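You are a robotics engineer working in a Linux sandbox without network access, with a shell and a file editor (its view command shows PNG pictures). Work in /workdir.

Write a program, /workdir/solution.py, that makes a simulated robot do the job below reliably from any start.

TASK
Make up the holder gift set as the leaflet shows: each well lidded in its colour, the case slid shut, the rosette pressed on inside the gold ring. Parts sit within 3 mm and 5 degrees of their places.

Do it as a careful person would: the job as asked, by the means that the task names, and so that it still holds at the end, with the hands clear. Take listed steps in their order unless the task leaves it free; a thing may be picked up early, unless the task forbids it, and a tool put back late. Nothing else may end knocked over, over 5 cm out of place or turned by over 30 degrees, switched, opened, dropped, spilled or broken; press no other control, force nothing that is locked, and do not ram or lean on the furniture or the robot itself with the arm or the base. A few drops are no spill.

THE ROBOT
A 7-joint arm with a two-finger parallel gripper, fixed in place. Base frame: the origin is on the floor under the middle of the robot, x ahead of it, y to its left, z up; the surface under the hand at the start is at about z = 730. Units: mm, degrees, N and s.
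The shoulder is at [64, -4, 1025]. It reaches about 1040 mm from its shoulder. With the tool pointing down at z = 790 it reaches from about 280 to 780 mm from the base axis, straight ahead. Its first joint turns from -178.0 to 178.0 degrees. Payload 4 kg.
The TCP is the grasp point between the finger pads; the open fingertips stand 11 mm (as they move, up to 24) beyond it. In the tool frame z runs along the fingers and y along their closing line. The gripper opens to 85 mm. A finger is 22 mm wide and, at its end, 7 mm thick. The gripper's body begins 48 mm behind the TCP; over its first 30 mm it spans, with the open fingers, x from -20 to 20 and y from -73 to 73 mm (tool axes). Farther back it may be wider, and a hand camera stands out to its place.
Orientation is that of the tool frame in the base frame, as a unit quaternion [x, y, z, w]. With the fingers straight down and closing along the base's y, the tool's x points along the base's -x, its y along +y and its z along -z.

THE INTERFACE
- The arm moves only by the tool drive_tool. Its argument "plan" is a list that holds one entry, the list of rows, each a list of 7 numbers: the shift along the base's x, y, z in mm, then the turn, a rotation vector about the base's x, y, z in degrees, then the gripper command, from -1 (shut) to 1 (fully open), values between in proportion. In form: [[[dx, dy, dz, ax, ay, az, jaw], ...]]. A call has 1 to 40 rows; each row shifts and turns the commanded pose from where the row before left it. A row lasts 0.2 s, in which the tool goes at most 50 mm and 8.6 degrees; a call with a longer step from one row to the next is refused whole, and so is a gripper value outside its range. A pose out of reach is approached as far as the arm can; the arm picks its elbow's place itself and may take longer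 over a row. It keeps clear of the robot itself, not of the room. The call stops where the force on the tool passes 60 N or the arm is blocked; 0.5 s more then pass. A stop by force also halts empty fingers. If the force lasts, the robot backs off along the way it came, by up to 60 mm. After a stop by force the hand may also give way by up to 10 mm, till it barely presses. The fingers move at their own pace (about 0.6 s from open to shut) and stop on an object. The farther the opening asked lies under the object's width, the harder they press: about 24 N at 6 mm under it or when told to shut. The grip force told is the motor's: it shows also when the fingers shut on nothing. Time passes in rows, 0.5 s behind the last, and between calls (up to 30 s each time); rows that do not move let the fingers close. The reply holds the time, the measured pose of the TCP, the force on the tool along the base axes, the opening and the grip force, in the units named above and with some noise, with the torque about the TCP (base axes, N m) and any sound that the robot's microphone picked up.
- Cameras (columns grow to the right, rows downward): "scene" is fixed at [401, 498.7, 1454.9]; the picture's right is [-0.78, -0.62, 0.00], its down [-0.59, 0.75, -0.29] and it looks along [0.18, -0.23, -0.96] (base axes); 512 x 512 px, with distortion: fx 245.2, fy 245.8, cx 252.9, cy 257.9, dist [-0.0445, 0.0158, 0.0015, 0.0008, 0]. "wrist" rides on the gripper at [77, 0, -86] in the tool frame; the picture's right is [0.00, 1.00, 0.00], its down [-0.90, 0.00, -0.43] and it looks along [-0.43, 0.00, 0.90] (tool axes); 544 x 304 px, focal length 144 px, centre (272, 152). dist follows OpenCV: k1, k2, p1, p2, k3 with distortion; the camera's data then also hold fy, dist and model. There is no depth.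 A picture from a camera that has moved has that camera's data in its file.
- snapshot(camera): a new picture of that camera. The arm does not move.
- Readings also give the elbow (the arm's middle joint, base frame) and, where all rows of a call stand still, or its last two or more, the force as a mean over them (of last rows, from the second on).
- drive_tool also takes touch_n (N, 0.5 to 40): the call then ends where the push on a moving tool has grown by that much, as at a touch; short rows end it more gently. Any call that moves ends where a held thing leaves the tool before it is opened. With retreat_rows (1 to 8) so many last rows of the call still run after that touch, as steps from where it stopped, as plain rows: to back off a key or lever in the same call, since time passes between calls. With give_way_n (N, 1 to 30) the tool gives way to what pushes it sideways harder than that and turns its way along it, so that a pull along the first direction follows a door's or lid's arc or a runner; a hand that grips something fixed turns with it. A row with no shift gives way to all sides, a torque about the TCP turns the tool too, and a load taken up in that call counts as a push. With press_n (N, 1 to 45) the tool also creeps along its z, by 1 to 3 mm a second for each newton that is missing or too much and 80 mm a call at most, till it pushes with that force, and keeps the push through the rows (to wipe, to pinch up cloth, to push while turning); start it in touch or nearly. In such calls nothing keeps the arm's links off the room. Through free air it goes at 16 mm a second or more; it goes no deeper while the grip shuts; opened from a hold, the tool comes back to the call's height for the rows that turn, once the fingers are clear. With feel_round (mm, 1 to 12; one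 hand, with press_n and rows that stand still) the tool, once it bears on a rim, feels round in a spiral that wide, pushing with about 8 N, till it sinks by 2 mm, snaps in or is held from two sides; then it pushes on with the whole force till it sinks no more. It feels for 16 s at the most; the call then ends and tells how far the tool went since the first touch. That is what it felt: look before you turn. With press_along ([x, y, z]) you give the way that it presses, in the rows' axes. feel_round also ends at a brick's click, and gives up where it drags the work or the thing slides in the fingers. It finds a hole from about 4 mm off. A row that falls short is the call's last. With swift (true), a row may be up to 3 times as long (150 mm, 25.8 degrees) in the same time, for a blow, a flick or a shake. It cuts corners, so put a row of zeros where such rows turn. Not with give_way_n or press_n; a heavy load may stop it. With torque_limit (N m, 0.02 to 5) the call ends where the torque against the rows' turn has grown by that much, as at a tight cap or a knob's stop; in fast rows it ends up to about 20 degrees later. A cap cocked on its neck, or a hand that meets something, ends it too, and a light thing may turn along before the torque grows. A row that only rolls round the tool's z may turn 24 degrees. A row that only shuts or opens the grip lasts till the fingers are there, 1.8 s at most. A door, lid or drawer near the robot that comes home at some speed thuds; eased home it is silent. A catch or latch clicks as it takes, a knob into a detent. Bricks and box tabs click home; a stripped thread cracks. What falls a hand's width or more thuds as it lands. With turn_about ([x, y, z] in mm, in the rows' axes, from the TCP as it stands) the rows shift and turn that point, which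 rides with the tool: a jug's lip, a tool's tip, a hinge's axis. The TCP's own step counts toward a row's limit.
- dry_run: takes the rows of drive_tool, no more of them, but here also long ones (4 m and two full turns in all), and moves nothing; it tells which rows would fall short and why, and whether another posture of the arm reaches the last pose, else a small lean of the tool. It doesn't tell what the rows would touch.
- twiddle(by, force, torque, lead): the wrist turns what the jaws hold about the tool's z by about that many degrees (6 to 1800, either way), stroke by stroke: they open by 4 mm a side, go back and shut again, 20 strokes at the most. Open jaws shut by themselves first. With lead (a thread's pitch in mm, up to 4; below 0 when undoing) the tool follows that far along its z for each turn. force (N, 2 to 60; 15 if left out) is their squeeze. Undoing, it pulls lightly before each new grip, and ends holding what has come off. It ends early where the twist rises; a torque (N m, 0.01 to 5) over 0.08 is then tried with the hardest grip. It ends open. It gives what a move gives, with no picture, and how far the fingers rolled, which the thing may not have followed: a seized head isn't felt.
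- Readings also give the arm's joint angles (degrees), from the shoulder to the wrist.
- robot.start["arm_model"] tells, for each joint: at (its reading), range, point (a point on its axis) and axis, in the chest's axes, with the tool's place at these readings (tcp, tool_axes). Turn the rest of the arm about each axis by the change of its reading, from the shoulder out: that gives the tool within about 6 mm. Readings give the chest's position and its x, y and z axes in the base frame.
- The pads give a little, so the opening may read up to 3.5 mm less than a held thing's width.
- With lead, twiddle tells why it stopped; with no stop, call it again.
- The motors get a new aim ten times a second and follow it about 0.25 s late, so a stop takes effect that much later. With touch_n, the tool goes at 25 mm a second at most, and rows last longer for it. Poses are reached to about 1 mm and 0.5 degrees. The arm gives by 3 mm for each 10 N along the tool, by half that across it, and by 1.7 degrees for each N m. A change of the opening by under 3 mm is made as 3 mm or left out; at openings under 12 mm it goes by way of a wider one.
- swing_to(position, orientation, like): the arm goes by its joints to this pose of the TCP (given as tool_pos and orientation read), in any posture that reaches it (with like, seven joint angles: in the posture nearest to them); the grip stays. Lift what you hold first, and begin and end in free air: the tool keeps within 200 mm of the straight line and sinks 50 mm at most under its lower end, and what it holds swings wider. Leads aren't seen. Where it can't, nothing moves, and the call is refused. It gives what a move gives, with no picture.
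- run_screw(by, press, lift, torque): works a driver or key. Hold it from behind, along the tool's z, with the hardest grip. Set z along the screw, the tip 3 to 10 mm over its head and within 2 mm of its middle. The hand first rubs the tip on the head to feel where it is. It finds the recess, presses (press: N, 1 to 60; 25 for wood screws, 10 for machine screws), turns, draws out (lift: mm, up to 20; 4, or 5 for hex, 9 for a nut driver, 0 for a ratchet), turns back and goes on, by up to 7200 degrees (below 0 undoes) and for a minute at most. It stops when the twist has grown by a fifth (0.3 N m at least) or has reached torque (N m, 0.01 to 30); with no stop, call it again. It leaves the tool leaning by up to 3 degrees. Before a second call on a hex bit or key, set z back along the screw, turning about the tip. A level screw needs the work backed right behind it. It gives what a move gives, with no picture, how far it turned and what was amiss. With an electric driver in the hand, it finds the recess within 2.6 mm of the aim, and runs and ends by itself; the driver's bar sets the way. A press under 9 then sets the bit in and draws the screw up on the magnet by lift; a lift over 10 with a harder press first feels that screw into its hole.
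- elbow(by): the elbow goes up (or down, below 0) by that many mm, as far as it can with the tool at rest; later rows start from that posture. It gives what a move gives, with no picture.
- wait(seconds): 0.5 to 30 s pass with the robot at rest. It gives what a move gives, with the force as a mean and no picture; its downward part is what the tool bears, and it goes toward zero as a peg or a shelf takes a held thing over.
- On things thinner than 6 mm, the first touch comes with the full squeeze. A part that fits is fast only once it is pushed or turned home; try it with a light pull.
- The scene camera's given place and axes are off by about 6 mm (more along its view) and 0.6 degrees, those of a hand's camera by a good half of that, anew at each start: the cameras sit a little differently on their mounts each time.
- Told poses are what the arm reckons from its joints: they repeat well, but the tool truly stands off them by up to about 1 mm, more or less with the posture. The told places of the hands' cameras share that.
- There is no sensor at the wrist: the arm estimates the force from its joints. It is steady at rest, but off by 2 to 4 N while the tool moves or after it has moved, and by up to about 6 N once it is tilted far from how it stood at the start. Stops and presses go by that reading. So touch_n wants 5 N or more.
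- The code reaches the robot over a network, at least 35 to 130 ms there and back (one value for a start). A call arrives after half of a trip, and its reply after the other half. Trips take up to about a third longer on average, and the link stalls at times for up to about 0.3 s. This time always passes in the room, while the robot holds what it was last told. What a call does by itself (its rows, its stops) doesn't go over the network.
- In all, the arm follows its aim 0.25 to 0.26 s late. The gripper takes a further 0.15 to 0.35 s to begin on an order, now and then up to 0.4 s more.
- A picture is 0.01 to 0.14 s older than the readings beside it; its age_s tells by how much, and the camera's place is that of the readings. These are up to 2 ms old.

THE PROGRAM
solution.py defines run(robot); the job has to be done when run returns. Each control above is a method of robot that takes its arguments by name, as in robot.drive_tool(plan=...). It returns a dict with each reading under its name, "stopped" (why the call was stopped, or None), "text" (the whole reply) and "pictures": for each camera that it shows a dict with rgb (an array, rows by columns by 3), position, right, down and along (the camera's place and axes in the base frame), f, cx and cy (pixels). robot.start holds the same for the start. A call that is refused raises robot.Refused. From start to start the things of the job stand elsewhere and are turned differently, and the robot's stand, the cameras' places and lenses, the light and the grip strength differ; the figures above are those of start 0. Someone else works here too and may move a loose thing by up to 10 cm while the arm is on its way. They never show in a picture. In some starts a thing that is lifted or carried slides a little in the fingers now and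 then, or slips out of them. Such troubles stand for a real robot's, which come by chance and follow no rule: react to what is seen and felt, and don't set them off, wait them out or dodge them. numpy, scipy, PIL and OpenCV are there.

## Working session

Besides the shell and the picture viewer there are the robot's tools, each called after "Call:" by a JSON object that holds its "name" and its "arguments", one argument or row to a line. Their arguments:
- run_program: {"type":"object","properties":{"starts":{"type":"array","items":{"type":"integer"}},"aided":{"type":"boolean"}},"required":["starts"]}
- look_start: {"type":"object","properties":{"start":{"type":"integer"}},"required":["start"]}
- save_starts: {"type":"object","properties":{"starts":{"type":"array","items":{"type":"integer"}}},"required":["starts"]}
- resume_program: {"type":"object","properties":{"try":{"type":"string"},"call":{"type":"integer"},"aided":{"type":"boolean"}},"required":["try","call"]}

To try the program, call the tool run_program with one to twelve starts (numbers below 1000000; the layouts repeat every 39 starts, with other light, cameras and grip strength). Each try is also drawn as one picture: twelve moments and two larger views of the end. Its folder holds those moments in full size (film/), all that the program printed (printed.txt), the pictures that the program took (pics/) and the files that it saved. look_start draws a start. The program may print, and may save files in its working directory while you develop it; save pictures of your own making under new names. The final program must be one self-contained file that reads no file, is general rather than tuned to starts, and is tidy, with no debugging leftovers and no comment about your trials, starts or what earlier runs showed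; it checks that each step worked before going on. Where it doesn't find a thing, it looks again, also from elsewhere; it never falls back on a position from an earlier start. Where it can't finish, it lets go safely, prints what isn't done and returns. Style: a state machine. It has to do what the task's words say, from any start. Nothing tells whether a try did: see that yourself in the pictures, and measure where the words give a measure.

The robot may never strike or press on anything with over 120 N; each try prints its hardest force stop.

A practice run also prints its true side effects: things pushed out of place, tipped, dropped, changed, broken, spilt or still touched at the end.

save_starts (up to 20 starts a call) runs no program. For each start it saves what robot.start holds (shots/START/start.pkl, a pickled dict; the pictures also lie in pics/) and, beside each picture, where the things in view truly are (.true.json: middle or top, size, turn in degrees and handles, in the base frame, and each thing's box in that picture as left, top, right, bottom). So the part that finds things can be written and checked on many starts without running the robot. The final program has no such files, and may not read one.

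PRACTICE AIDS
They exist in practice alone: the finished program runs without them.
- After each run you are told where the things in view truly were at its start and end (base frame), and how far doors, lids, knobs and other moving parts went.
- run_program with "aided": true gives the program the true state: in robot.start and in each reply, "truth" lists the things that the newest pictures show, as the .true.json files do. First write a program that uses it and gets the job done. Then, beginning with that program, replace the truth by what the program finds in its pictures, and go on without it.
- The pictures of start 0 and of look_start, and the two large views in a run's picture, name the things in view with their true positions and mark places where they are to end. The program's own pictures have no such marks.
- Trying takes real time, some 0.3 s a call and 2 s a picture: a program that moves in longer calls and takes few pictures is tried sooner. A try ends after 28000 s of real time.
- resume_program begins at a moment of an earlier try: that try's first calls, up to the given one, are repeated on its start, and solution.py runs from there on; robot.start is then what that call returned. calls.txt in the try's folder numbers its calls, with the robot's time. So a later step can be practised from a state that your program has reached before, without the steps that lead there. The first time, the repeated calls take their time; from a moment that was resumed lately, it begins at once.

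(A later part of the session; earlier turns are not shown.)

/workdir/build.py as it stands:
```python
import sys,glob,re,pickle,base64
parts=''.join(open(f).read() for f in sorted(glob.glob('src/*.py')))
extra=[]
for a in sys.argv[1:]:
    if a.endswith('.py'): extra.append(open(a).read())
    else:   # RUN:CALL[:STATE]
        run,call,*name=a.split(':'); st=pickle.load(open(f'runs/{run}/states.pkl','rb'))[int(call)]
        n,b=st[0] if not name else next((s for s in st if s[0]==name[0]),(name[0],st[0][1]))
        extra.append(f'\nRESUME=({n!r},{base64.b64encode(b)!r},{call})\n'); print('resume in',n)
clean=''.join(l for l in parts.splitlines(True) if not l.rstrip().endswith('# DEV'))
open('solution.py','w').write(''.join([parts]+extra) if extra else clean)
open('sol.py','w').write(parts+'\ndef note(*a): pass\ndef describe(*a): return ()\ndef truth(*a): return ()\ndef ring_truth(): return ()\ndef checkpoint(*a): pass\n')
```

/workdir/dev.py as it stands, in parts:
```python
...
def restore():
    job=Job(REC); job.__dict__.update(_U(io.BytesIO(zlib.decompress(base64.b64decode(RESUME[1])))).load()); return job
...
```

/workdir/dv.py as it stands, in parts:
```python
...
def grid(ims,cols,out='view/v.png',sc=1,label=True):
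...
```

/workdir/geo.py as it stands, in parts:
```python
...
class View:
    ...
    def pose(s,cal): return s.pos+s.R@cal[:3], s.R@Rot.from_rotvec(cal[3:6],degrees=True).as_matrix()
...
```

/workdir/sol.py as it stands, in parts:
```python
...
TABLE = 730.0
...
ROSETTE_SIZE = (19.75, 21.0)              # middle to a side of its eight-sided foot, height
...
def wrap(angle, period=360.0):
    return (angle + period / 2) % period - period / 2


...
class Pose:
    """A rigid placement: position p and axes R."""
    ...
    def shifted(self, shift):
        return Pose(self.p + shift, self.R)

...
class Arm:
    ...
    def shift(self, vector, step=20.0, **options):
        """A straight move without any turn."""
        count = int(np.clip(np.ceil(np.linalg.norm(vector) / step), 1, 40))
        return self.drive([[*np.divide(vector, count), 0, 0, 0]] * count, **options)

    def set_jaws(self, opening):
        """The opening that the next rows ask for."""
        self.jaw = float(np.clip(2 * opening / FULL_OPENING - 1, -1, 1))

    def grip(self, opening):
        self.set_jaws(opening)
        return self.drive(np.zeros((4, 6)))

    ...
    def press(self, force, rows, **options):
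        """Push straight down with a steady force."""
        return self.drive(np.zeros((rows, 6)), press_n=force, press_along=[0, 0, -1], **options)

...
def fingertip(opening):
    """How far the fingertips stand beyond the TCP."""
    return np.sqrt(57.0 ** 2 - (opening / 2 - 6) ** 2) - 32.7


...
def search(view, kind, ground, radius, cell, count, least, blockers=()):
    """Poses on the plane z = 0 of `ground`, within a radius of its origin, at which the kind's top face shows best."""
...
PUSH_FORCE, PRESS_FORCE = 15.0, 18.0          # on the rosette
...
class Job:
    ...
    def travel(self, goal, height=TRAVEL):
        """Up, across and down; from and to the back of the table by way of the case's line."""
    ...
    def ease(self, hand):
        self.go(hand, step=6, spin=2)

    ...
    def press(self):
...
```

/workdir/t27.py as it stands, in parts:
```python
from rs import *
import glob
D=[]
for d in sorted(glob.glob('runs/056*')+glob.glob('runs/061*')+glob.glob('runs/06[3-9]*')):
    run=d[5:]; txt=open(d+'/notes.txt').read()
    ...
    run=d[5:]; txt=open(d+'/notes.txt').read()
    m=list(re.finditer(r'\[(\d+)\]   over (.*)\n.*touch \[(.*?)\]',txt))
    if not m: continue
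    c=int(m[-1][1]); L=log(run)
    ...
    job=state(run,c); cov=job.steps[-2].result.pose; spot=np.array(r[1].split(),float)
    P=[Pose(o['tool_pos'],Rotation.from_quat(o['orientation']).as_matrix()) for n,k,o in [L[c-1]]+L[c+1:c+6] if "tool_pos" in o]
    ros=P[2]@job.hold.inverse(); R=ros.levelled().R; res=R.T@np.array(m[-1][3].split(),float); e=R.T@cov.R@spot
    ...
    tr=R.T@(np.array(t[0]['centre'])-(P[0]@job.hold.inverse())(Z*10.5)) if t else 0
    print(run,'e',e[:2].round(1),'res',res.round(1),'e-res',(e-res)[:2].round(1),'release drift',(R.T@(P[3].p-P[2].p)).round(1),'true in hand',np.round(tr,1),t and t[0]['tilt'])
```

Call:
{"name": "run_program", "arguments": {
  "starts": [19,20,21,22,23,24,25,26,27,28],
  "aided": true
}}

```text
start 19: the program ran to its end; ended at 594 s after 330 calls; force stops 0; side effects: none; picture: runs/064_start19/film.png
truly, at the start (base frame, mm): waxed holder block middle [342.0, 345.0, 746.0], turned -36.0 degrees; waxed holder block middle [313.0, 505.0, 746.0], turned -45.0 degrees; waxed holder block middle [422.0, 258.0, 746.0], turned 166.0 degrees; knobbed lid middle [518.0, 176.0, 743.0], turned -115.0 degrees; knobbed lid middle [434.0, 131.0, 743.0], turned 26.0 degrees; knobbed lid middle [552.0, 92.0, 743.0], turned -94.0 degrees; knobbed lid middle [712.0, 120.0, 743.0], turned 111.0 degrees; knobbed lid middle [433.0, 456.0, 743.0], turned -37.0 degrees; knobbed lid middle [839.0, 36.0, 743.0], turned -132.0 degrees; sliding fretwork lid middle [683.0, -38.0, 752.0], turned -45.0 degrees; stick-on rosette middle [557.0, 545.0, 740.0], turned 22.0 degrees; presentation case middle [596.0, 285.0, 766.0], turned -45.0 degrees
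truly, at the end (base frame, mm): waxed holder block middle [645.0, 237.0, 752.0], turned 45.0 degrees; waxed holder block middle [546.0, 334.0, 752.0], turned -135.0 degrees; knobbed lid middle [561.0, 350.0, 775.0], turned -100.0 degrees; knobbed lid middle [660.0, 252.0, 775.0], turned -79.0 degrees; knobbed lid middle [530.0, 318.0, 775.0], turned 125.0 degrees; knobbed lid middle [630.0, 221.0, 775.0], turned -102.0 degrees; sliding fretwork lid middle [598.0, 282.0, 802.0], turned -45.0 degrees; stick-on rosette middle [594.0, 288.0, 806.0], turned -146.0 degrees; presentation case middle [595.0, 286.0, 766.0], turned -45.0 degrees; leaflet middle [795.0, 387.0, 863.0], turned -47.0 degrees

start 20: the program ran to its end; ended at 588 s after 337 calls; force stops 0; side effects: set rosette is still touched; picture: runs/064_start20/film.png
truly, at the start (base frame, mm): waxed holder block middle [367.0, 494.0, 746.0], turned 69.0 degrees; waxed holder block middle [280.0, 342.0, 746.0], turned 27.0 degrees; waxed holder block middle [222.0, 515.0, 746.0], turned 26.0 degrees; knobbed lid middle [290.0, 239.0, 743.0], turned 17.0 degrees; knobbed lid middle [138.0, 312.0, 743.0], turned -48.0 degrees; knobbed lid middle [435.0, 93.0, 743.0], turned -25.0 degrees; knobbed lid middle [407.0, 215.0, 743.0], turned 107.0 degrees; knobbed lid middle [671.0, 215.0, 743.0], turned -60.0 degrees; knobbed lid middle [470.0, 159.0, 743.0], turned 143.0 degrees; sliding fretwork lid middle [593.0, 18.0, 743.0], turned 45.0 degrees; stick-on rosette middle [331.0, 576.0, 740.0], turned -62.0 degrees; presentation case middle [490.0, 320.0, 766.0], turned -45.0 degrees; wooden collar middle [65.0, 519.0, 754.0], turned -49.0 degrees
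truly, at the end (base frame, mm): knobbed lid middle [455.0, 385.0, 775.0], turned 16.0 degrees; knobbed lid middle [425.0, 355.0, 775.0], turned 123.0 degrees; sliding fretwork lid middle [492.0, 317.0, 802.0], turned -45.0 degrees; stick-on rosette middle [127.0, 335.0, 921.0], turned 123.0 degrees; wooden collar middle [65.0, 519.0, 754.0], turned -49.0 degrees; narrow ribbon reel middle [24.0, 560.0, 763.0], turned 130.0 degrees; narrow ribbon reel middle [-17.0, 601.0, 763.0], turned 130.0 degrees; presentation case middle [489.0, 321.0, 766.0], turned -45.0 degrees; narrow ribbon reel middle [-58.0, 642.0, 763.0], turned 130.0 degrees
Stopped: no success with: rosette pressed on
Not done: rosette pressed on

start 21: the program ran to its end; ended at 543 s after 290 calls; force stops 0; side effects: none; picture: runs/064_start21/film.png
truly, at the start (base frame, mm): waxed holder block middle [202.0, 366.0, 746.0], turned 115.0 degrees; waxed holder block middle [280.0, 281.0, 746.0], turned 72.0 degrees; waxed holder block middle [399.0, 204.0, 746.0], turned 51.0 degrees; knobbed lid middle [389.0, 83.0, 743.0], turned 112.0 degrees; knobbed lid middle [667.0, 99.0, 743.0], turned 12.0 degrees; knobbed lid middle [500.0, 0.0, 743.0], turned -53.0 degrees; knobbed lid middle [422.0, 387.0, 743.0], turned -120.0 degrees; knobbed lid middle [498.0, 128.0, 743.0], turned 116.0 degrees; knobbed lid middle [549.0, 77.0, 743.0], turned -39.0 degrees; sliding fretwork lid middle [700.0, -155.0, 751.0], turned -35.0 degrees; stick-on rosette middle [348.0, 419.0, 740.0], turned 14.0 degrees; presentation case middle [561.0, 250.0, 766.0], turned -45.0 degrees; wooden collar middle [136.0, 448.0, 754.0], turned -49.0 degrees; narrow ribbon reel middle [95.0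, 489.0, 763.0], turned 130.0 degrees; leaflet middle [727.0, 436.0, 863.0], turned -53.0 degrees; narrow ribbon reel middle [54.0, 530.0, 763.0], turned 130.0 degrees
truly, at the end (base frame, mm): waxed holder block middle [611.0, 201.0, 752.0], turned 45.0 degrees; waxed holder block middle [511.0, 299.0, 752.0], turned 45.0 degrees; knobbed lid middle [527.0, 314.0, 775.0], turned 127.0 degrees; knobbed lid middle [497.0, 283.0, 775.0], turned 26.0 degrees; knobbed lid middle [627.0, 216.0, 775.0], turned 115.0 degrees; knobbed lid middle [597.0, 186.0, 775.0], turned -25.0 degrees; sliding fretwork lid middle [563.0, 248.0, 802.0], turned -45.0 degrees; stick-on rosette middle [560.0, 249.0, 806.0], turned -176.0 degrees; presentation case middle [560.0, 250.0, 766.0], turned -45.0 degrees; leaflet middle [727.0, 436.0, 863.0], turned -53.0 degrees

start 22: the program ran to its end; ended at 500 s after 293 calls; force stops 0; side effects: none; picture: runs/064_start22/film.png
truly, at the start (base frame, mm): waxed holder block middle [254.0, 423.0, 746.0], turned 34.0 degrees; waxed holder block middle [388.0, 518.0, 746.0], turned 99.0 degrees; waxed holder block middle [321.0, 345.0, 746.0], turned 50.0 degrees; knobbed lid middle [368.0, 228.0, 743.0], turned 130.0 degrees; knobbed lid middle [500.0, 216.0, 743.0], turned 111.0 degrees; knobbed lid middle [522.0, 128.0, 743.0], turned -79.0 degrees; knobbed lid middle [478.0, 295.0, 743.0], turned 147.0 degrees; knobbed lid middle [715.0, 202.0, 743.0], turned -2.0 degrees; knobbed lid middle [442.0, 173.0, 743.0], turned -28.0 degrees; sliding fretwork lid middle [756.0, -10.0, 748.0], turned 150.0 degrees; stick-on rosette middle [201.0, 521.0, 740.0], turned 164.0 degrees; presentation case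 middle [561.0, 391.0, 766.0], turned -45.0 degrees
truly, at the end (base frame, mm): waxed holder block middle [510.0, 440.0, 752.0], turned 45.0 degrees; waxed holder block middle [608.0, 342.0, 752.0], turned 45.0 degrees; knobbed lid middle [594.0, 326.0, 775.0], turned 130.0 degrees; knobbed lid middle [623.0, 357.0, 775.0], turned -64.0 degrees; knobbed lid middle [495.0, 425.0, 775.0], turned 163.0 degrees; knobbed lid middle [525.0, 456.0, 775.0], turned -13.0 degrees; sliding fretwork lid middle [563.0, 389.0, 802.0], turned -45.0 degrees; stick-on rosette middle [559.0, 392.0, 806.0], turned 2.0 degrees; presentation case middle [560.0, 391.0, 766.0], turned -45.0 degrees; leaflet middle [847.0, 437.0, 863.0], turned -53.0 degrees

start 23: the program ran to its end; ended at 571 s after 335 calls; force stops 0; side effects: none; picture: runs/064_start23/film.png
truly, at the start (base frame, mm): waxed holder block middle [448.0, 540.0, 746.0], turned -129.0 degrees; waxed holder block middle [338.0, 424.0, 746.0], turned 81.0 degrees; waxed holder block middle [399.0, 345.0, 746.0], turned 42.0 degrees; knobbed lid middle [337.0, 283.0, 743.0], turned -45.0 degrees; knobbed lid middle [528.0, 132.0, 743.0], turned -41.0 degrees; knobbed lid middle [583.0, 191.0, 743.0], turned -111.0 degrees; knobbed lid middle [278.0, 488.0, 743.0], turned -124.0 degrees; knobbed lid middle [478.0, 258.0, 743.0], turned 167.0 degrees; knobbed lid middle [744.0, 224.0, 743.0], turned -127.0 degrees; sliding fretwork lid middle [666.0, 4.0, 752.0], turned -45.0 degrees; stick-on rosette middle [396.0, 618.0, 740.0], turned 33.0 degrees; presentation case middle [561.0, 391.0, 766.0], turned -45.0 degrees
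truly, at the end (base frame, mm): waxed holder block middle [559.0, 391.0, 752.0], turned 45.0 degrees; knobbed lid middle [526.0, 456.0, 775.0], turned -43.0 degrees; knobbed lid middle [496.0, 425.0, 775.0], turned -19.0 degrees; sliding fretwork lid middle [563.0, 389.0, 802.0], turned -45.0 degrees; stick-on rosette middle [522.0, 314.0, 745.0], turned 30.0 degrees; wooden collar middle [136.0, 590.0, 754.0], turned -49.0 degrees; narrow ribbon reel middle [95.0, 631.0, 763.0], turned 130.0 degrees; narrow ribbon reel middle [54.0, 672.0, 763.0], turned 130.0 degrees; narrow ribbon reel middle [13.0, 713.0, 763.0], turned 130.0 degrees; stop peg middle [-57.0, 747.0, 758.0], turned -45.0 degrees; stop peg middle [-88.0, 778.0, 758.0], turned -45.0 degrees; narrow ribbon reel middle [-122.0, 847.0, 763.0], turned 130.0 degrees
Stopped: no rosette is to be seen
Not done: rosette pressed on

start 24: the program ran to its end; ended at 487 s after 276 calls; force stops 0; side effects: none; picture: runs/064_start24/film.png
truly, at the start (base frame, mm): waxed holder block middle [388.0, 553.0, 746.0], turned -155.0 degrees; waxed holder block middle [298.0, 447.0, 746.0], turned 58.0 degrees; waxed holder block middle [351.0, 384.0, 746.0], turned 33.0 degrees; knobbed lid middle [377.0, 302.0, 743.0], turned 179.0 degrees; knobbed lid middle [459.0, 249.0, 743.0], turned -30.0 degrees; knobbed lid middle [501.0, 187.0, 743.0], turned -48.0 degrees; knobbed lid middle [466.0, 398.0, 743.0], turned 24.0 degrees; knobbed lid middle [516.0, 339.0, 743.0], turned -11.0 degrees; knobbed lid middle [670.0, 331.0, 743.0], turned -155.0 degrees; sliding fretwork lid middle [711.0, 151.0, 749.0], turned -118.0 degrees; stick-on rosette middle [373.0, 705.0, 740.0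], turned -169.0 degrees; wooden collar middle [136.0, 660.0, 754.0], turned -49.0 degrees; narrow ribbon reel middle [95.0, 701.0, 763.0], turned 130.0 degrees; narrow ribbon reel middle [54.0, 742.0, 763.0], turned 130.0 degrees
truly, at the end (base frame, mm): waxed holder block middle [609.0, 413.0, 752.0], turned -135.0 degrees; waxed holder block middle [510.0, 511.0, 752.0], turned 45.0 degrees; knobbed lid middle [526.0, 527.0, 775.0], turned 179.0 degrees; knobbed lid middle [496.0, 496.0, 775.0], turned -14.0 degrees; knobbed lid middle [625.0, 428.0, 775.0], turned 4.0 degrees; knobbed lid middle [594.0, 398.0, 775.0], turned -110.0 degrees; sliding fretwork lid middle [564.0, 460.0, 802.0], turned -45.0 degrees; stick-on rosette middle [561.0, 464.0, 806.0], turned 180.0 degrees; presentation case middle [560.0, 462.0, 766.0], turned -45.0 degrees; leaflet middle [681.0, 659.0, 863.0], turned -45.0 degrees

start 25: the program ran to its end; ended at 559 s after 319 calls; force stops 0; side effects: none; picture: runs/064_start25/film.png
truly, at the start (base frame, mm): waxed holder block middle [296.0, 473.0, 746.0], turned -151.0 degrees; waxed holder block middle [347.0, 384.0, 746.0], turned 30.0 degrees; waxed holder block middle [374.0, 300.0, 746.0], turned 49.0 degrees; knobbed lid middle [406.0, 181.0, 743.0], turned -149.0 degrees; knobbed lid middle [538.0, 21.0, 743.0], turned -150.0 degrees; knobbed lid middle [631.0, -75.0, 743.0], turned 128.0 degrees; knobbed lid middle [461.0, 270.0, 743.0], turned -60.0 degrees; knobbed lid middle [504.0, 200.0, 743.0], turned -23.0 degrees; knobbed lid middle [473.0, 90.0, 743.0], turned 178.0 degrees; sliding fretwork lid middle [750.0, 18.0, 747.0], turned 109.0 degrees; stick-on rosette middle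 [281.0, 240.0, 740.0], turned 37.0 degrees; presentation case middle [561.0, 320.0, 766.0], turned -45.0 degrees
truly, at the end (base frame, mm): waxed holder block middle [610.0, 271.0, 752.0], turned -135.0 degrees; waxed holder block middle [511.0, 370.0, 752.0], turned 45.0 degrees; knobbed lid middle [527.0, 385.0, 775.0], turned -134.0 degrees; knobbed lid middle [497.0, 354.0, 775.0], turned -45.0 degrees; knobbed lid middle [626.0, 287.0, 775.0], turned -23.0 degrees; knobbed lid middle [594.0, 255.0, 775.0], turned -165.0 degrees; sliding fretwork lid middle [564.0, 318.0, 802.0], turned -45.0 degrees; stick-on rosette middle [560.0, 321.0, 806.0], turned -136.0 degrees; presentation case middle [560.0, 321.0, 766.0], turned -45.0 degrees; leaflet middle [685.0, 560.0, 863.0], turned -35.0 degrees

start 26: the program ran to its end; ended at 532 s after 291 calls; force stops 0; side effects: none; picture: runs/064_start26/film.png
truly, at the start (base frame, mm): waxed holder block middle [460.0, 591.0, 746.0], turned 90.0 degrees; waxed holder block middle [298.0, 287.0, 746.0], turned 48.0 degrees; waxed holder block middle [397.0, 235.0, 746.0], turned 116.0 degrees; knobbed lid middle [355.0, 171.0, 743.0], turned 42.0 degrees; knobbed lid middle [553.0, 126.0, 743.0], turned -37.0 degrees; knobbed lid middle [481.0, 102.0, 743.0], turned -73.0 degrees; knobbed lid middle [258.0, 408.0, 743.0], turned 24.0 degrees; knobbed lid middle [716.0, 180.0, 743.0], turned 64.0 degrees; knobbed lid middle [524.0, 216.0, 743.0], turned -45.0 degrees; sliding fretwork lid middle [648.0, -3.0, 752.0], turned -45.0 degrees; stick-on rosette middle [406.0, 425.0, 740.0], turned -26.0 degrees; presentation case middle [561.0, 320.0, 766.0], turned -45.0 degrees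; leaflet middle [766.0, 423.0, 863.0], turned -40.0 degrees
truly, at the end (base frame, mm): waxed holder block middle [610.0, 272.0, 752.0], turned 45.0 degrees; waxed holder block middle [511.0, 371.0, 752.0], turned 45.0 degrees; knobbed lid middle [526.0, 387.0, 775.0], turned 57.0 degrees; knobbed lid middle [497.0, 356.0, 775.0], turned 10.0 degrees; knobbed lid middle [625.0, 287.0, 774.0], turned 79.0 degrees; knobbed lid middle [595.0, 257.0, 775.0], turned -60.0 degrees; sliding fretwork lid middle [564.0, 318.0, 802.0], turned -45.0 degrees; stick-on rosette middle [560.0, 321.0, 806.0], turned 147.0 degrees; presentation case middle [560.0, 321.0, 766.0], turned -45.0 degrees; leaflet middle [766.0, 423.0, 863.0], turned -40.0 degrees

start 27: the program ran to its end; ended at 576 s after 303 calls; force stops 0; side effects: none; picture: runs/064_start27/film.png
truly, at the start (base frame, mm): waxed holder block middle [260.0, 552.0, 746.0], turned -12.0 degrees; waxed holder block middle [328.0, 368.0, 746.0], turned -152.0 degrees; waxed holder block middle [193.0, 486.0, 746.0], turned 139.0 degrees; knobbed lid middle [508.0, 120.0, 743.0], turned 103.0 degrees; knobbed lid middle [499.0, 228.0, 743.0], turned 19.0 degrees; knobbed lid middle [486.0, 550.0, 743.0], turned -119.0 degrees; knobbed lid middle [446.0, 180.0, 743.0], turned -42.0 degrees; knobbed lid middle [443.0, 274.0, 743.0], turned 169.0 degrees; knobbed lid middle [647.0, 192.0, 743.0], turned -13.0 degrees; sliding fretwork lid middle [743.0, 44.0, 750.0], turned 132.0 degrees; stick-on rosette middle [475.0, 679.0, 740.0], turned 81.0 degrees
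truly, at the end (base frame, mm): waxed holder block middle [609.0, 343.0, 752.0], turned -135.0 degrees; waxed holder block middle [511.0, 441.0, 752.0], turned 45.0 degrees; knobbed lid middle [594.0, 327.0, 775.0], turned 129.0 degrees; knobbed lid middle [496.0, 425.0, 775.0], turned -28.0 degrees; knobbed lid middle [625.0, 358.0, 774.0], turned 169.0 degrees; knobbed lid middle [527.0, 455.0, 775.0], turned 16.0 degrees; sliding fretwork lid middle [564.0, 389.0, 802.0], turned -45.0 degrees; stick-on rosette middle [559.0, 392.0, 806.0], turned -92.0 degrees; presentation case middle [560.0, 392.0, 766.0], turned -45.0 degrees; leaflet middle [729.0, 547.0, 863.0], turned -50.0 degrees

start 28: the program ran to its end; ended at 517 s after 295 calls; force stops 0; side effects: none; picture: runs/064_start28/film.png
truly, at the start (base frame, mm): waxed holder block middle [325.0, 329.0, 746.0], turned 142.0 degrees; waxed holder block middle [392.0, 440.0, 746.0], turned -4.0 degrees; waxed holder block middle [178.0, 354.0, 746.0], turned -4.0 degrees; knobbed lid middle [443.0, 169.0, 743.0], turned -31.0 degrees; knobbed lid middle [687.0, 39.0, 743.0], turned 179.0 degrees; knobbed lid middle [706.0, 148.0, 743.0], turned -48.0 degrees; knobbed lid middle [514.0, 32.0, 743.0], turned -144.0 degrees; knobbed lid middle [488.0, 116.0, 743.0], turned -64.0 degrees; knobbed lid middle [325.0, 218.0, 743.0], turned 84.0 degrees; sliding fretwork lid middle [648.0, -73.0, 752.0], turned -45.0 degrees; stick-on rosette middle [314.0, 549.0, 740.0], turned -126.0 degrees; wooden collar middle [136.0, 448.0, 754.0], turned -49.0 degrees; narrow ribbon reel middle [95.0, 489.0, 763.0], turned 130.0 degrees; narrow ribbon reel middle [54.0, 530.0, 763.0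], turned 130.0 degrees; presentation case middle [561.0, 250.0, 766.0], turned -45.0 degrees
truly, at the end (base frame, mm): waxed holder block middle [609.0, 201.0, 752.0], turned -135.0 degrees; waxed holder block middle [510.0, 298.0, 752.0], turned 45.0 degrees; knobbed lid middle [595.0, 186.0, 775.0], turned -30.0 degrees; knobbed lid middle [494.0, 283.0, 775.0], turned -114.0 degrees; knobbed lid middle [625.0, 216.0, 775.0], turned -64.0 degrees; knobbed lid middle [526.0, 313.0, 775.0], turned 86.0 degrees; sliding fretwork lid middle [563.0, 247.0, 802.0], turned -45.0 degrees; stick-on rosette middle [559.0, 250.0, 806.0], turned 55.0 degrees; presentation case middle [560.0, 250.0, 766.0], turned -45.0 degrees; leaflet middle [810.0, 318.0, 863.0], turned -58.0 degrees
```

```bash
cd /workdir && python3 sm.py 064 | grep -v -E 'SOUND|held' | cut -c1-190
```

```text
# 064_start19 {'review': 1, 'shut': 3, 'check_top': 9, 'herd': 4, 'nudge': 4, 'reach_lip': 2} 
    [278] ring [ 0.8 -2.5 0. ] False ERR [-0.1 -0.1 1. ] yaw 8.9 tilt 0 TRUE [ 1.1 -3.5]
    [285] ring [ 1. -2.5 0. ] False ERR [ 0.7 -0.3 1.1] yaw 8.9 tilt 0 TRUE [ 0.4 -2.8]
    [292] ring [-2.9 1.1 0. ] False ERR [ 0.6 -1.6 1.2] yaw 11.0 tilt 0 TRUE [-3.2 2.1]
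    [299] result 0.78 [ 3.3 -0.5 0.4] [-0. -0. 0.] ERR [-0.5 -0.9 0.1] yaw -0.0 tilt 0
    [307] ring [-2.6 1. 0. ] False ERR [-0.1 -1.1 1. ] yaw 10.9 tilt 0 TRUE [-2.5 1.4]
    [314] result 0.79 [ 5.2 -0.5 0.4] [-0. 0. 0.] ERR [-0.1 -1.4 0.1] yaw -0.1 tilt 0
    [322] ring [-2.5 0.8 0. ] False ERR [ 0.8 -0.8 1.1] yaw 10.9 tilt 0 TRUE [-3.2 0.7]
    [329] ring [-2.5 0.8 0. ] True ERR [-0.1 -1.1 0.9] yaw 10.8 tilt 0 TRUE [-2.5 1.4]
    END rosette-ring [-2.5  1.4] cover-case [ 0.3 -0.7]
# 064_start20 {'grasp': 11, 'carry': 11, 'recover': 1, 'examine': 1, 'review': 1, 'herd': 11, 'hunt': 8} Stopped: no success with: rosette pressed on; Not done: rosette pressed on; 
    [115] LOST at [200.9 53.2 25.5]
    [119] lies ERR [ 0.5 0.8 25.3] yaw -0.0 tilt 0
    [290] ring [ 0.8 -1.2 0. ] False ERR [0.4 0.1 0.8] yaw 0.1 tilt 0 TRUE [ 0.4 -1.4]
    END rosette-ring [-266.2 -245.4] cover-case [ 0.3 -0.7]
# 064_start21 {'survey': 3, 'review': 1, 'haul': 1, 'hunt': 1, 'herd': 3} 
    [244] seen rosette 0.9249541 [-391.8 -224.1 0. ] ERR [-1.3 -3.5 0.5] yaw -14.3 tilt 0
    [282] ring [ 1.6 -0.7 0. ] False ERR [0.5 0.5 1.3] yaw -4.1 tilt 0 TRUE [ 1.1 -0.7]
    [289] ring [ 1.6 -0.7 0. ] True ERR [0.7 0.4 1.1] yaw -4.2 tilt 0 TRUE [ 1.8 -1.4]
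    END rosette-ring [ 1.8 -1.4] cover-case [-1.1  0.7]
# 064_start22 {'grasp': 11, 'review': 1, 'hunt': 1, 'herd': 2} 
    [156] grip 0.00 24.60 [ 0.4 -1.1 0.6]
    [285] ring [-0.2 -2. 0. ] False ERR [-0.1 -1.4 1.2] yaw -2.1 tilt 0 TRUE [-1.1 -1.4]
    [292] ring [-0.1 -2. 0. ] True ERR [ 0.1 -2.4 1.2] yaw -2.1 tilt 0 TRUE [-0.3 -0.7]
    END rosette-ring [-0.3 -0.7] cover-case [-1.1  0.7]
# 064_start23 {'grasp': 12, 'carry': 11, 'recover': 1, 'examine': 1, 'review': 1, 'check_top': 2, 'herd': 5, 'hunt': 3} Stopped: no rosette is to be seen; Not done: rosette pressed on; 
    [22] grip 0.00 33.90 [ 1.3 -0.4 1.7]
    [144] LOST at [ 74.4 -137.3 98.9]
    [148] lies ERR [-36.4 30.5 98.7] yaw 0.0 tilt 0
    END rosette-ring [ 28.6 -82. ] cover-case [-0.4  0. ]
# 064_start24 {'review': 1, 'herd': 3} 
    [268] ring [0.5 1.1 0. ] False ERR [ 0.5 -1. 0.9] yaw -0.0 tilt 0 TRUE [0.4 1.4]
    [275] ring [0.5 1.2 0. ] True ERR [ 0.5 -0.7 0.8] yaw -0.0 tilt 0 TRUE [-0.3 0.7]
    END rosette-ring [-0.3  0.7] cover-case [-0.4  1.4]
# 064_start25 {'grasp': 11, 'carry': 11, 'hunt': 1, 'review': 1, 'rest': 1, 'herd': 6} 
    [311] ring [-0.7 -1.3 0. ] False ERR [-0.3 -0.5 1.5] yaw 0.8 tilt 0 TRUE [ 0.4 -0. ]
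    [318] ring [ 0.1 -1.4 0. ] True ERR [ 0.2 -0.5 1.2] yaw 0.8 tilt 0 TRUE [-0.3 -0.7]
    END rosette-ring [-0.3 -0.7] cover-case [0.3 0.7]
# 064_start26 {'review': 1, 'herd': 4} 
    [220] seen rosette 0.8690411 [-183.3 -31.9 0. ] ERR [0.4 4. 0.5] yaw -19.0 tilt 0
    [223] pushed [ 96.9 151.9 4.3] [-0.8 1.6 1.7]
    [227] seen rosette 0.8304918 [-212.9 -72.3 0. ] ERR [-0.9 3.1 0.5] yaw -17.0 tilt 0
    [283] ring [ 0.1 -1.5 0. ] False ERR [0. 0. 1.2] yaw -11.9 tilt 0 TRUE [-0.3 -0.7]
    [290] ring [ 0.7 -1.5 0. ] True ERR [0.6 0.4 1. ] yaw -11.9 tilt 0 TRUE [-0.3 -0.7]
    END rosette-ring [-0.3 -0.7] cover-case [0.3 0.7]
# 064_start27 {'grasp': 11, 'carry': 11, 'hunt': 1, 'review': 1, 'rest': 1, 'herd': 4} 
    [295] ring [ 0.2 -1.7 0. ] False ERR [ 0.7 -0.5 0.9] yaw 1.9 tilt 0 TRUE [-0.3 -0.7]
    [302] ring [-0. -1.7 0. ] True ERR [0.5 0. 1. ] yaw 1.9 tilt 0 TRUE [-1.1 -1.4]
    END rosette-ring [-1.1 -1.4] cover-case [0.3 0.7]
# 064_start28 {'grasp': 11, 'review': 1, 'herd': 4} 
    [76] grip 0.00 35.80 [ 0.7 1.4 -0.9]
    [217] entered False [ 2.9 0.8 -4.2]
    [287] ring [-1. -0.9 0. ] False ERR [-1.9 0.6 1.1] yaw -9.8 tilt 0 TRUE [-1.1 -1.4]
    [294] ring [-1.1 -0.6 0. ] True ERR [-2.5 0.3 0.9] yaw -9.9 tilt 0 TRUE [-0.3 -0.7]
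    END rosette-ring [-0.3 -0.7] cover-case [-0.4  0. ]
```

```bash
cd /workdir && sed -i "s/glob.glob('runs\/056\*')+glob.glob('runs\/061\*')+glob.glob('runs\/06\[3-9\]\*')/glob.glob('runs\/'+sys.argv[1]+'*')/" t27.py && python3 - <<'EOF'
s=open('/workdir/t27.py').read()
i=s.index('print()\n')
s="from rs import *\nimport glob\n"+s[i+8:]
s=s.replace(r"\n.*touch \[(.*?)\]'",r"(?:\n.*trim.*)*\n.*touch \[(.*?)\] \[(.*?)\]'").replace("L[c+1:c+6]","L[c+1:c+12]").replace("'release drift',(R.T@(P[3].p-P[2].p)).round(1),","'F',m[-1][4],'trims',m[-1][0].count('trim'),'yaw %.0f'%wrap(ros.yaw-cov.yaw),")
open('/workdir/t27.py','w').write(s)
EOF
python3 t27.py 064; grep -A14 '\[283\]' runs/064_start20/notes.txt | cut -c1-160 | head -30; echo; grep -v '== choose' runs/064_start23/notes.txt | tail -32 | cut -c1-160
```

```text
064_start19 e [-0.8  2.5] res [-1.1  0.7  0. ] e-res [0.3 1.8] F  2.9 -0.9  0.3 trims 3 yaw 180 true in hand [-0.1  1.5 -0.2] 11
064_start20 e [-0.8  1.2] res [-0.6 -0.1 -0.3] e-res [-0.2  1.3] F  1.8 -0.5  2.2 trims 4 yaw -180 true in hand [ 0.2  0.6 -0.6] 11
064_start21 e [-1.6  0.7] res [0.1 0.2 0.5] e-res [-1.7  0.5] F 0.5 0.8 0.6 trims 2 yaw 180 true in hand [-1.6  0.2 -0.2] 11
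064_start22 e [0.2 2. ] res [-0.3 -0.   0.4] e-res [0.5 2. ] F  1.  -0.6  0.6 trims 0 yaw 180 true in hand [1.  0.2 0.4] 11
064_start24 e [0.5 1.1] res [0.4 0.1 0.4] e-res [0.1 1. ] F 0.1 0.5 1.3 trims 0 yaw 0 true in hand [-0.4  1.2  0.4] 11
064_start25 e [0.7 1.3] res [ 0.4 -0.2  0.2] e-res [0.3 1.5] F  1.5 -0.9  0.4 trims 4 yaw 180 true in hand [0.6 1.5 0.1] 11
064_start26 e [-0.1  1.5] res [-0.3  0.3 -0.2] e-res [0.2 1.2] F -0.2  1.5  2.1 trims 3 yaw -180 true in hand [ 0.1  0.6 -0.3] 11
064_start27 e [-0.2  1.7] res [0.  0.  1.1] e-res [-0.2  1.7] F  1.2 -1.1  2.5 trims 1 yaw 180 true in hand [ 1.2  0.5 -1.7] 11
064_start28 e [1.  0.9] res [-0.4  0.1 -0.1] e-res [1.4 0.8] F -0.6  1.9  2.4 trims 1 yaw -180 true in hand [-0.7  0.6 -0.2] 11

[244]   inset 319.57
[244]   push [  -0.  -198.5    0. ] tip 10.00
[247]   pushed [-0.8  1.5 -0.7] [0.2 0.5 1.2]
[249] == herd
[251]   seen rosette 0.7768179 [-277.3 -131.6    0. ] ERR [-0.6 -0.6  0.5] yaw 3.0 tilt 0
[251]   inset 141.36
[251]   push [  -0.  -146.9    0. ] tip 0.00
[254]   pushed [1.4 0.5 0.5] [0.9 2.2 0.4]
[256] == herd
[258]   seen rosette 0.79366255 [-276.1 -261.2    0. ] ERR [-0.2 -1.4  0.5] yaw 18.7 tilt 0
[258]   edge 1.00 [ 0.  -0.2  0. ] [0. 0. 0.]
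[258]   inset 12.01
[258] == pinch
[263]   squeeze 42.00 42.00 0.10
[265]   squeeze 41.60 42.00 0.10
[267]   squeeze 41.20 40.70 0.10
[269]   squeeze 40.80 40.70 0.10
[271]   squeeze 40.40 40.50 1.00
[274] == stick
[278]   over 0.92 [ 0.1 -0.4 -0.1] [ 0.1 -0.  -0. ] ERR [-0.8 -0.6  1.1] yaw 2.1 tilt 11
[280]   trim [ 0.1 -0.8  2.5]
[282]   touch [0.1 0.3 0.3] [ 1.6 -0.5  3.1]
[284] == check_top
[286]   case 0.62 [-0.9 -0.1  0.1] [ 0.  0. -0.]
[286]   result 0.83 [-0.7  0.6  0.4] [-0.1  0.1 -0. ] ERR [-0.9 -0.2  0.1] yaw 0.2 tilt 0
[286]   density 0.05
[286] == hunt
[300] == herd
[302] == hunt
[312] == herd
[314] == hunt
[334] == finish
```

```bash
cd /workdir && grep -v '== choose' runs/064_start20/notes.txt | sed -n '/== stick/,$p' | head -24 | cut -c1-160; cat > t28.py <<'EOF'
from rs import *
ims=[]
for run,lo,hi in (('064_start20',280,302),('064_start23',276,302)):
    L=log(run)
    for i in range(lo,hi):
        n,k,o=L[i]; t=[t for t in o.get('truth') or [] if 'rosette' in t['name']]
        if n=='snapshot' and len(ims)<(4 if '20' in run else 8): ims.append(o['pictures']['wrist']['rgb']); print(run,i,n,t and (t[0]['centre'],t[0]['tilt']))
        elif 'tool_pos' in o and i<lo+12: print(run,i,n,o['tool_pos'],o['gripper_width'],o['grasp_force'],o['wrist_force'],re.findall('heard.*',o['text']))
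grid(ims,2)
EOF
python3 t28.py
```

```text
[275] == stick
[279]   over 0.97 [ 0.2  0.  -0. ] [-0. -0. -0.] ERR [0.4 0.2 0.6] yaw 0.1 tilt 11
[281]   trim [ 0.2 -0.6  2.7]
[282]   trim [0.3 0.6 3. ]
[284]   trim [ 0.8 -0.3  0.1]
[285]   trim [-0.8  1.1 -0.5]
[286]   touch [ 0.5 -0.4 -0.3] [ 1.8 -0.5  2.2]
[288] == check_top
[290]   case 0.68 [-0.4  0.   0.5] [ 0.  0. -0.]
[290]   result 0.78 [-1.2 -0.5 -0.3] [-0.   0.1  0. ] ERR [-0.  -0.1 -0.2] yaw 0.1 tilt 0
[290]   density 0.76
[290]   ring [ 0.8 -1.2  0. ] False ERR [0.4 0.1 0.8] yaw 0.1 tilt 0 TRUE [ 0.4 -1.4]
[290] == press
[293]   pressed [ 0.3 -0.3 -1. ] [-2.5 -3.1 18.4]
[294] == check_top
[296]   case 0.68 [-0.1  0.1  0.8] [0. 0. 0.]
[296]   result 0.82 [-1.1 -1.  -0.4] [0.  0.1 0. ] ERR [-0.4  0.2 -0. ] yaw 0.1 tilt 0
[296]   density 0.05
[296] == hunt
[298] == herd
[300] == hunt
[304] == herd
[306] == hunt
[310] == herd
064_start20 280 drive_tool [491.9, 323.3, 829.4] 40.4 1.4 [1.0, 0.3, 2.8] []
064_start20 281 drive_tool [492.0, 323.4, 825.7] 40.4 2.0 [0.7, -0.3, 1.1] []
064_start20 282 drive_tool [492.1, 324.6, 826.0] 40.4 1.5 [1.5, 0.1, 1.2] []
064_start20 283 drive_tool [491.9, 323.3, 825.8] 40.4 1.4 [0.0, 0.6, 2.1] []
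064_start20 284 drive_tool [492.6, 323.7, 823.1] 40.4 2.0 [2.3, -0.5, 2.8] []
064_start20 285 drive_tool [491.0, 325.1, 822.5] 40.8 2.1 [0.6, 0.5, 2.2] []
064_start20 286 drive_tool [492.3, 323.6, 822.7] 40.8 1.7 [1.8, -0.5, 2.2] []
064_start20 287 drive_tool [492.2, 323.7, 822.6] 48.4 0.1 [1.7, -0.3, 2.2] []
064_start20 288 drive_tool [492.0, 323.4, 851.1] 48.4 0.0 [0.4, 0.5, 1.1] []
064_start20 289 drive_tool [435.4, 265.8, 852.1] 60.4 0.0 [1.8, -1.3, 2.0] []
064_start20 290 snapshot ([488.0, 320.0, 806.0], 0)
064_start20 291 drive_tool [488.6, 319.5, 856.2] 0.0 29.6 [0.8, -0.1, 1.0] []
064_start20 296 snapshot ([414.0, 289.0, 823.0], 1)
064_start20 298 snapshot ([357.0, 249.0, 891.0], 20)
064_start20 300 snapshot ([249.0, 213.0, 803.0], 1)
064_start23 276 drive_tool [210.7, 431.5, 767.2] 40.5 1.1 [1.6, 0.8, 1.2] []
064_start23 277 drive_tool [563.8, 394.8, 843.5] 40.5 1.1 [0.9, -0.7, 1.3] []
064_start23 278 snapshot ([560.0, 391.0, 828.0], 11)
064_start23 279 drive_tool [562.7, 394.4, 829.6] 40.5 0.9 [2.1, -0.7, 3.0] []
064_start23 280 drive_tool [562.3, 394.3, 826.2] 40.5 1.0 [1.4, -0.1, 1.3] []
064_start23 281 drive_tool [562.2, 395.4, 826.1] 40.5 1.1 [1.5, -1.1, 1.7] []
064_start23 282 drive_tool [562.3, 395.4, 824.0] 40.5 1.3 [1.6, -0.5, 3.1] []
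064_start23 283 drive_tool [562.3, 395.4, 824.0] 48.4 0.0 [1.3, 0.1, 1.5] []
064_start23 284 drive_tool [562.2, 394.8, 851.8] 48.4 0.1 [2.4, 1.4, 1.4] []
064_start23 285 drive_tool [506.7, 336.0, 853.3] 60.5 0.1 [0.4, 0.1, 2.1] []
064_start23 286 snapshot ([522.0, 314.0, 745.0], 112)
064_start23 287 drive_tool [453.0, 282.7, 911.0] 85.1 0.1 [1.7, 1.1, 2.0] []
064_start23 288 snapshot ([522.0, 314.0, 745.0], 112)
064_start23 290 snapshot ([522.0, 314.0, 745.0], 112)
```

View /workdir/view/v.png

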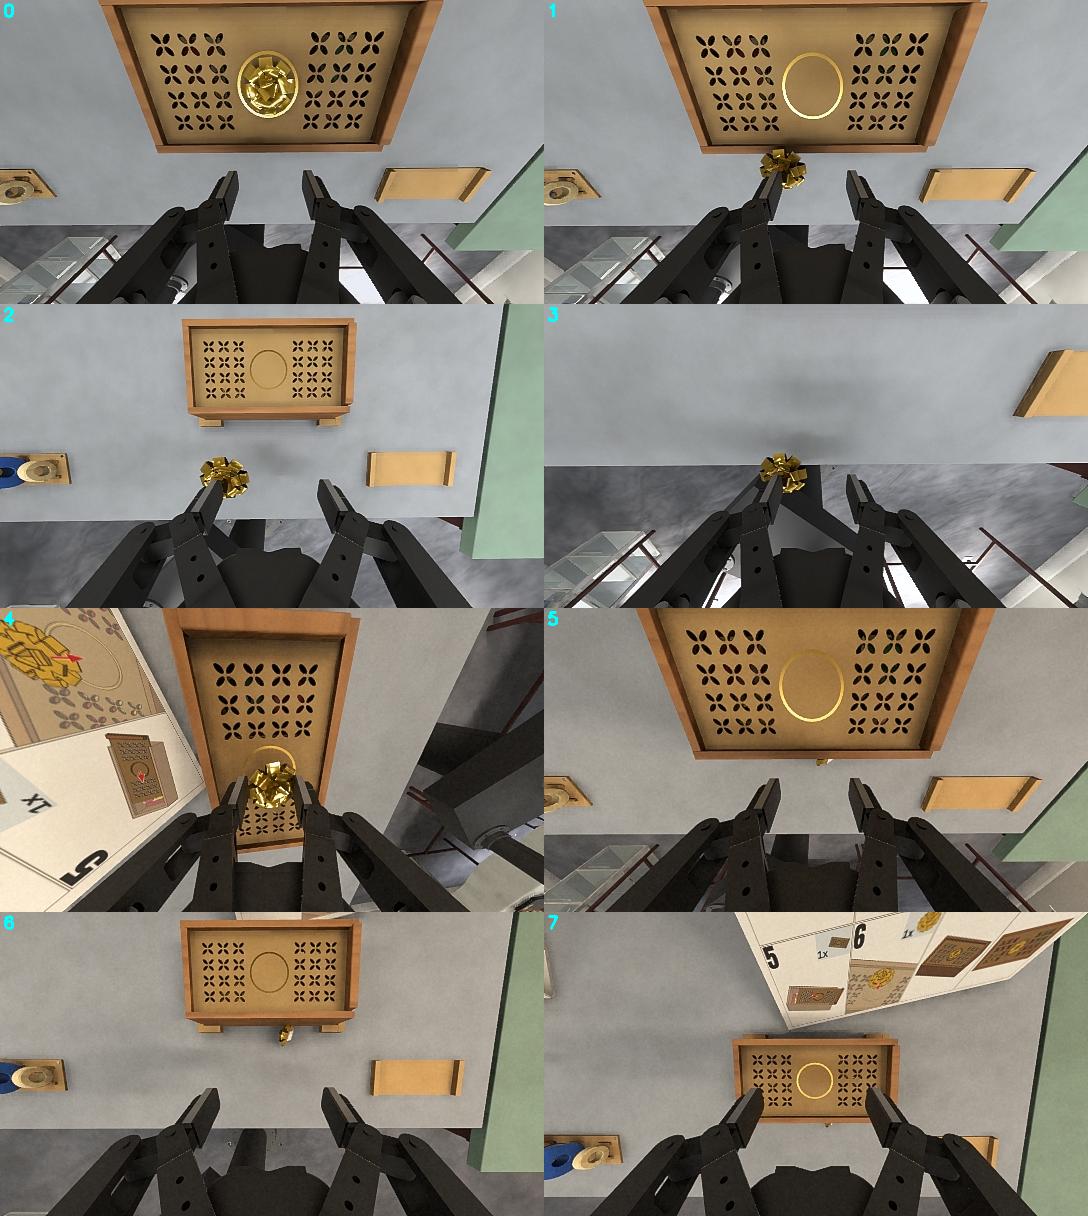

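```bash
cd /workdir && cat > t29.py <<'EOF'
from rs import *
import glob
for d in sorted(glob.glob('runs/06[34]*')):
    run=d[5:]; txt=open(d+'/notes.txt').read(); m=re.search(r'\[(\d+)\]   pressed (.*)',txt)
    if not m: continue
    L=log(run); c=int(m[1]); o=L[c][2]; o2=L[c+1][2]
    print(run,m[2],'dt %.1f'%(o['t']-L[c-1][2]['t']),'grip',o['gripper_width'],o['grasp_force'],'after',o2['wrist_force'],o2['stopped'],re.findall('heard.*',o['text']+o2['text']))
L=log('064_start20')
for i in range(291,296): print(i,L[i][0],L[i][2]['text'][:420].replace('\n',' | ')) if i in (293,294) else None
print([ (t['name'],t['centre'],t['tilt']) for t in L[290][2]['truth'] if 'rosette' in t['name'] or 'slid' in t['name']])
print({k:v for t in L[296][2]['truth'] if 'rosette' in t['name'] for k,v in t.items()})
EOF
python3 t29.py
```

```text
063_start1 [ 0.2  0.6 -1.7] [-4.3 -3.5 17. ] dt 4.6 grip 0.0 32.0 after [-0.3, -0.2, -1.7] None []
063_start10 [ 0.5 -0.4 -1.4] [-5.4 -5.  17.2] dt 4.5 grip 0.0 10.3 after [0.1, 0.9, -1.8] None []
063_start12 [ 1.1  1.1 -1.1] [-4.5 -2.8 18. ] dt 4.6 grip 0.0 17.3 after [-0.7, -0.5, -1.1] None []
063_start13 [ 0.4  0.6 -1.2] [-3.8 -3.  17.7] dt 4.5 grip 0.0 15.8 after [-0.9, 0.0, -0.5] None []
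063_start17 [ 0.7  0.1 -1.1] [-2.4 -2.1 16.9] dt 4.6 grip 0.0 13.0 after [1.2, 0.0, -1.4] None []
063_start2 [ 0.8  0.3 -1.4] [-3.6 -4.2 17.8] dt 4.6 grip 0.0 25.1 after [0.4, -0.4, -4.0] None []
063_start3 [ 1.1  1.  -1.8] [-1.6 -4.6 18.2] dt 4.6 grip 0.0 29.8 after [1.0, -0.5, 0.2] None []
063_start4 [ 0.   0.3 -2.1] [-2.1 -2.8 19. ] dt 4.7 grip 0.0 10.4 after [0.8, -0.1, 2.1] None []
063_start7 [ 1.1  0.3 -0.9] [-5.9 -0.6 17.3] dt 4.6 grip 0.0 22.9 after [-0.3, 1.7, -1.7] None []
063_start9 [-0.1  0.4 -1.7] [-2.8 -4.  18.3] dt 4.5 grip 0.0 12.5 after [0.3, -0.9, 0.8] None []
064_start19 [ 0.7  0.9 -1.2] [-3.5 -2.2 18.5] dt 4.6 grip 0.0 12.9 after [2.3, -1.3, -0.3] None []
064_start20 [ 0.3 -0.3 -1. ] [-2.5 -3.1 18.4] dt 4.6 grip 0.0 29.5 after [0.1, 1.1, 1.2] None []
064_start21 [ 0.9  0.4 -1.5] [-2.5 -2.7 17.8] dt 4.6 grip 0.0 12.8 after [0.3, 0.0, -0.8] None []
064_start22 [ 1.2  0.8 -2. ] [-4.2 -2.2 18.7] dt 4.5 grip 0.0 20.5 after [-0.2, 0.7, -1.3] None []
064_start24 [ 0.   0.8 -1.2] [-3.2 -4.2 18. ] dt 4.5 grip 0.0 34.3 after [1.2, -0.9, -2.4] None []
064_start25 [ 0.7  0.6 -1.9] [-5.2 -3.1 17.5] dt 4.6 grip 0.0 13.8 after [1.2, -1.9, -0.1] None []
064_start26 [ 0.4  0.3 -1.3] [-3.3 -0.7 17.4] dt 4.6 grip 0.0 33.8 after [-0.7, 0.7, 2.5] None []
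064_start27 [ 0.6  0.9 -1.1] [-2.1 -1.7 17.9] dt 4.7 grip 0.0 27.8 after [-0.1, 0.9, 1.7] None []
064_start28 [ 0.9 -0.  -1. ] [-2.   0.4 16.8] dt 4.5 grip 0.0 34.9 after [0.7, -1.1, -3.0] None []
293 drive_tool t: 536.1 | tool_pos: [488.7, 319.5, 840.3] | orientation: [0.924, 0.382, 0.002, -0.001] | wrist_force: [-2.5, -3.1, 18.4] | mean force: [-2.28, -2.66, 16.53] | moment: [-0.05, 0.05, 0.01] | gripper_width: 0.0 | grasp_force: 29.5 | joint angles: [14.7, 49.2, -40.4, 83.4, 34.5, 60.0, -17.7] | elbow: [366.8, 73.2, 1303.1] | joints allow a turn about the tool's z of: [230.0, -210.0] | chest position: [-0.3, -0.2, 1024.7] | chest axes: [[1.0, 0.
294 drive_tool t: 538.0 | tool_pos: [488.4, 319.3, 857.4] | orientation: [0.924, 0.381, 0.0, -0.002] | wrist_force: [0.1, 1.1, 1.2] | moment: [-0.03, -0.08, -0.1] | gripper_width: 0.0 | grasp_force: 30.2 | joint angles: [14.4, 47.8, -40.9, 82.5, 33.1, 62.0, -16.7] | elbow: [361.1, 69.9, 1311.2] | joints allow a turn about the tool's z of: [220.0, -210.0] | chest position: [-0.0, 0.0, 1024.7] | chest axes: [[1.0, 0.0, 0.0], [0.0, 1.0, 0.0], [0.0, 0.0, 1.
[('sliding fretwork lid', [492.0, 318.0, 802.0], 0), ('stick-on rosette', [488.0, 320.0, 806.0], 0)]
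{'name': 'stick-on rosette', 'centre': [414.0, 289.0, 823.0], 'size': [44.0, 44.0, 21.0], 'yaw': 135.0, 'tilt': 1, 'foot_top_z': [812.0, 833.0]}
```

```bash
cd /workdir && cat > exp17.py <<'EOF'

def ros():
    r=REC.snapshot(camera='wrist'); t=[t for t in r['truth'] if 'rosette' in t['name']]
    return t and (t[0]['centre'],t[0]['tilt'],t[0]['yaw'])
def main(robot):
    job=restore(); arm=job.arm
    axes=arm.pose.R
    top=Pose(job.target.pose(Z*ROSETTE_SIZE[1])+Z*11*abs(axes[2,0])-axes[:,2]*fingertip(0),axes)
    arm.set_jaws(0); job.travel(top.shifted(Z*15),TABLE+125)
    for k in range(8):
        job.ease(top.shifted(Z*3)); arm.press(PRESS_FORCE,20); a=ros(); f=arm.force
        out=[]
        for dz in (4,3,2,2,2,8):
            arm.shift(Z*dz); r=ros(); out.append((round(arm.pose.p[2]-top.p[2],1),arm.force[2],r and r[0][2]))
        print(k,a,f,out)
        if r and r[0][2]>812:
            print('STUCK',r)
            for op in (12,30,60,0):
                arm.grip(op); print(op,ros())
            job.ease(top.shifted(Z*3)); arm.press(8,5); print('down',ros(),arm.force)
            arm.grip(12); print('opened',ros(),arm.force); arm.shift(Z*20); print('up',ros())
            break
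EOF
python3 build.py dev.py exp17.py 064_start20:290:press
```

```text
resume in press
```

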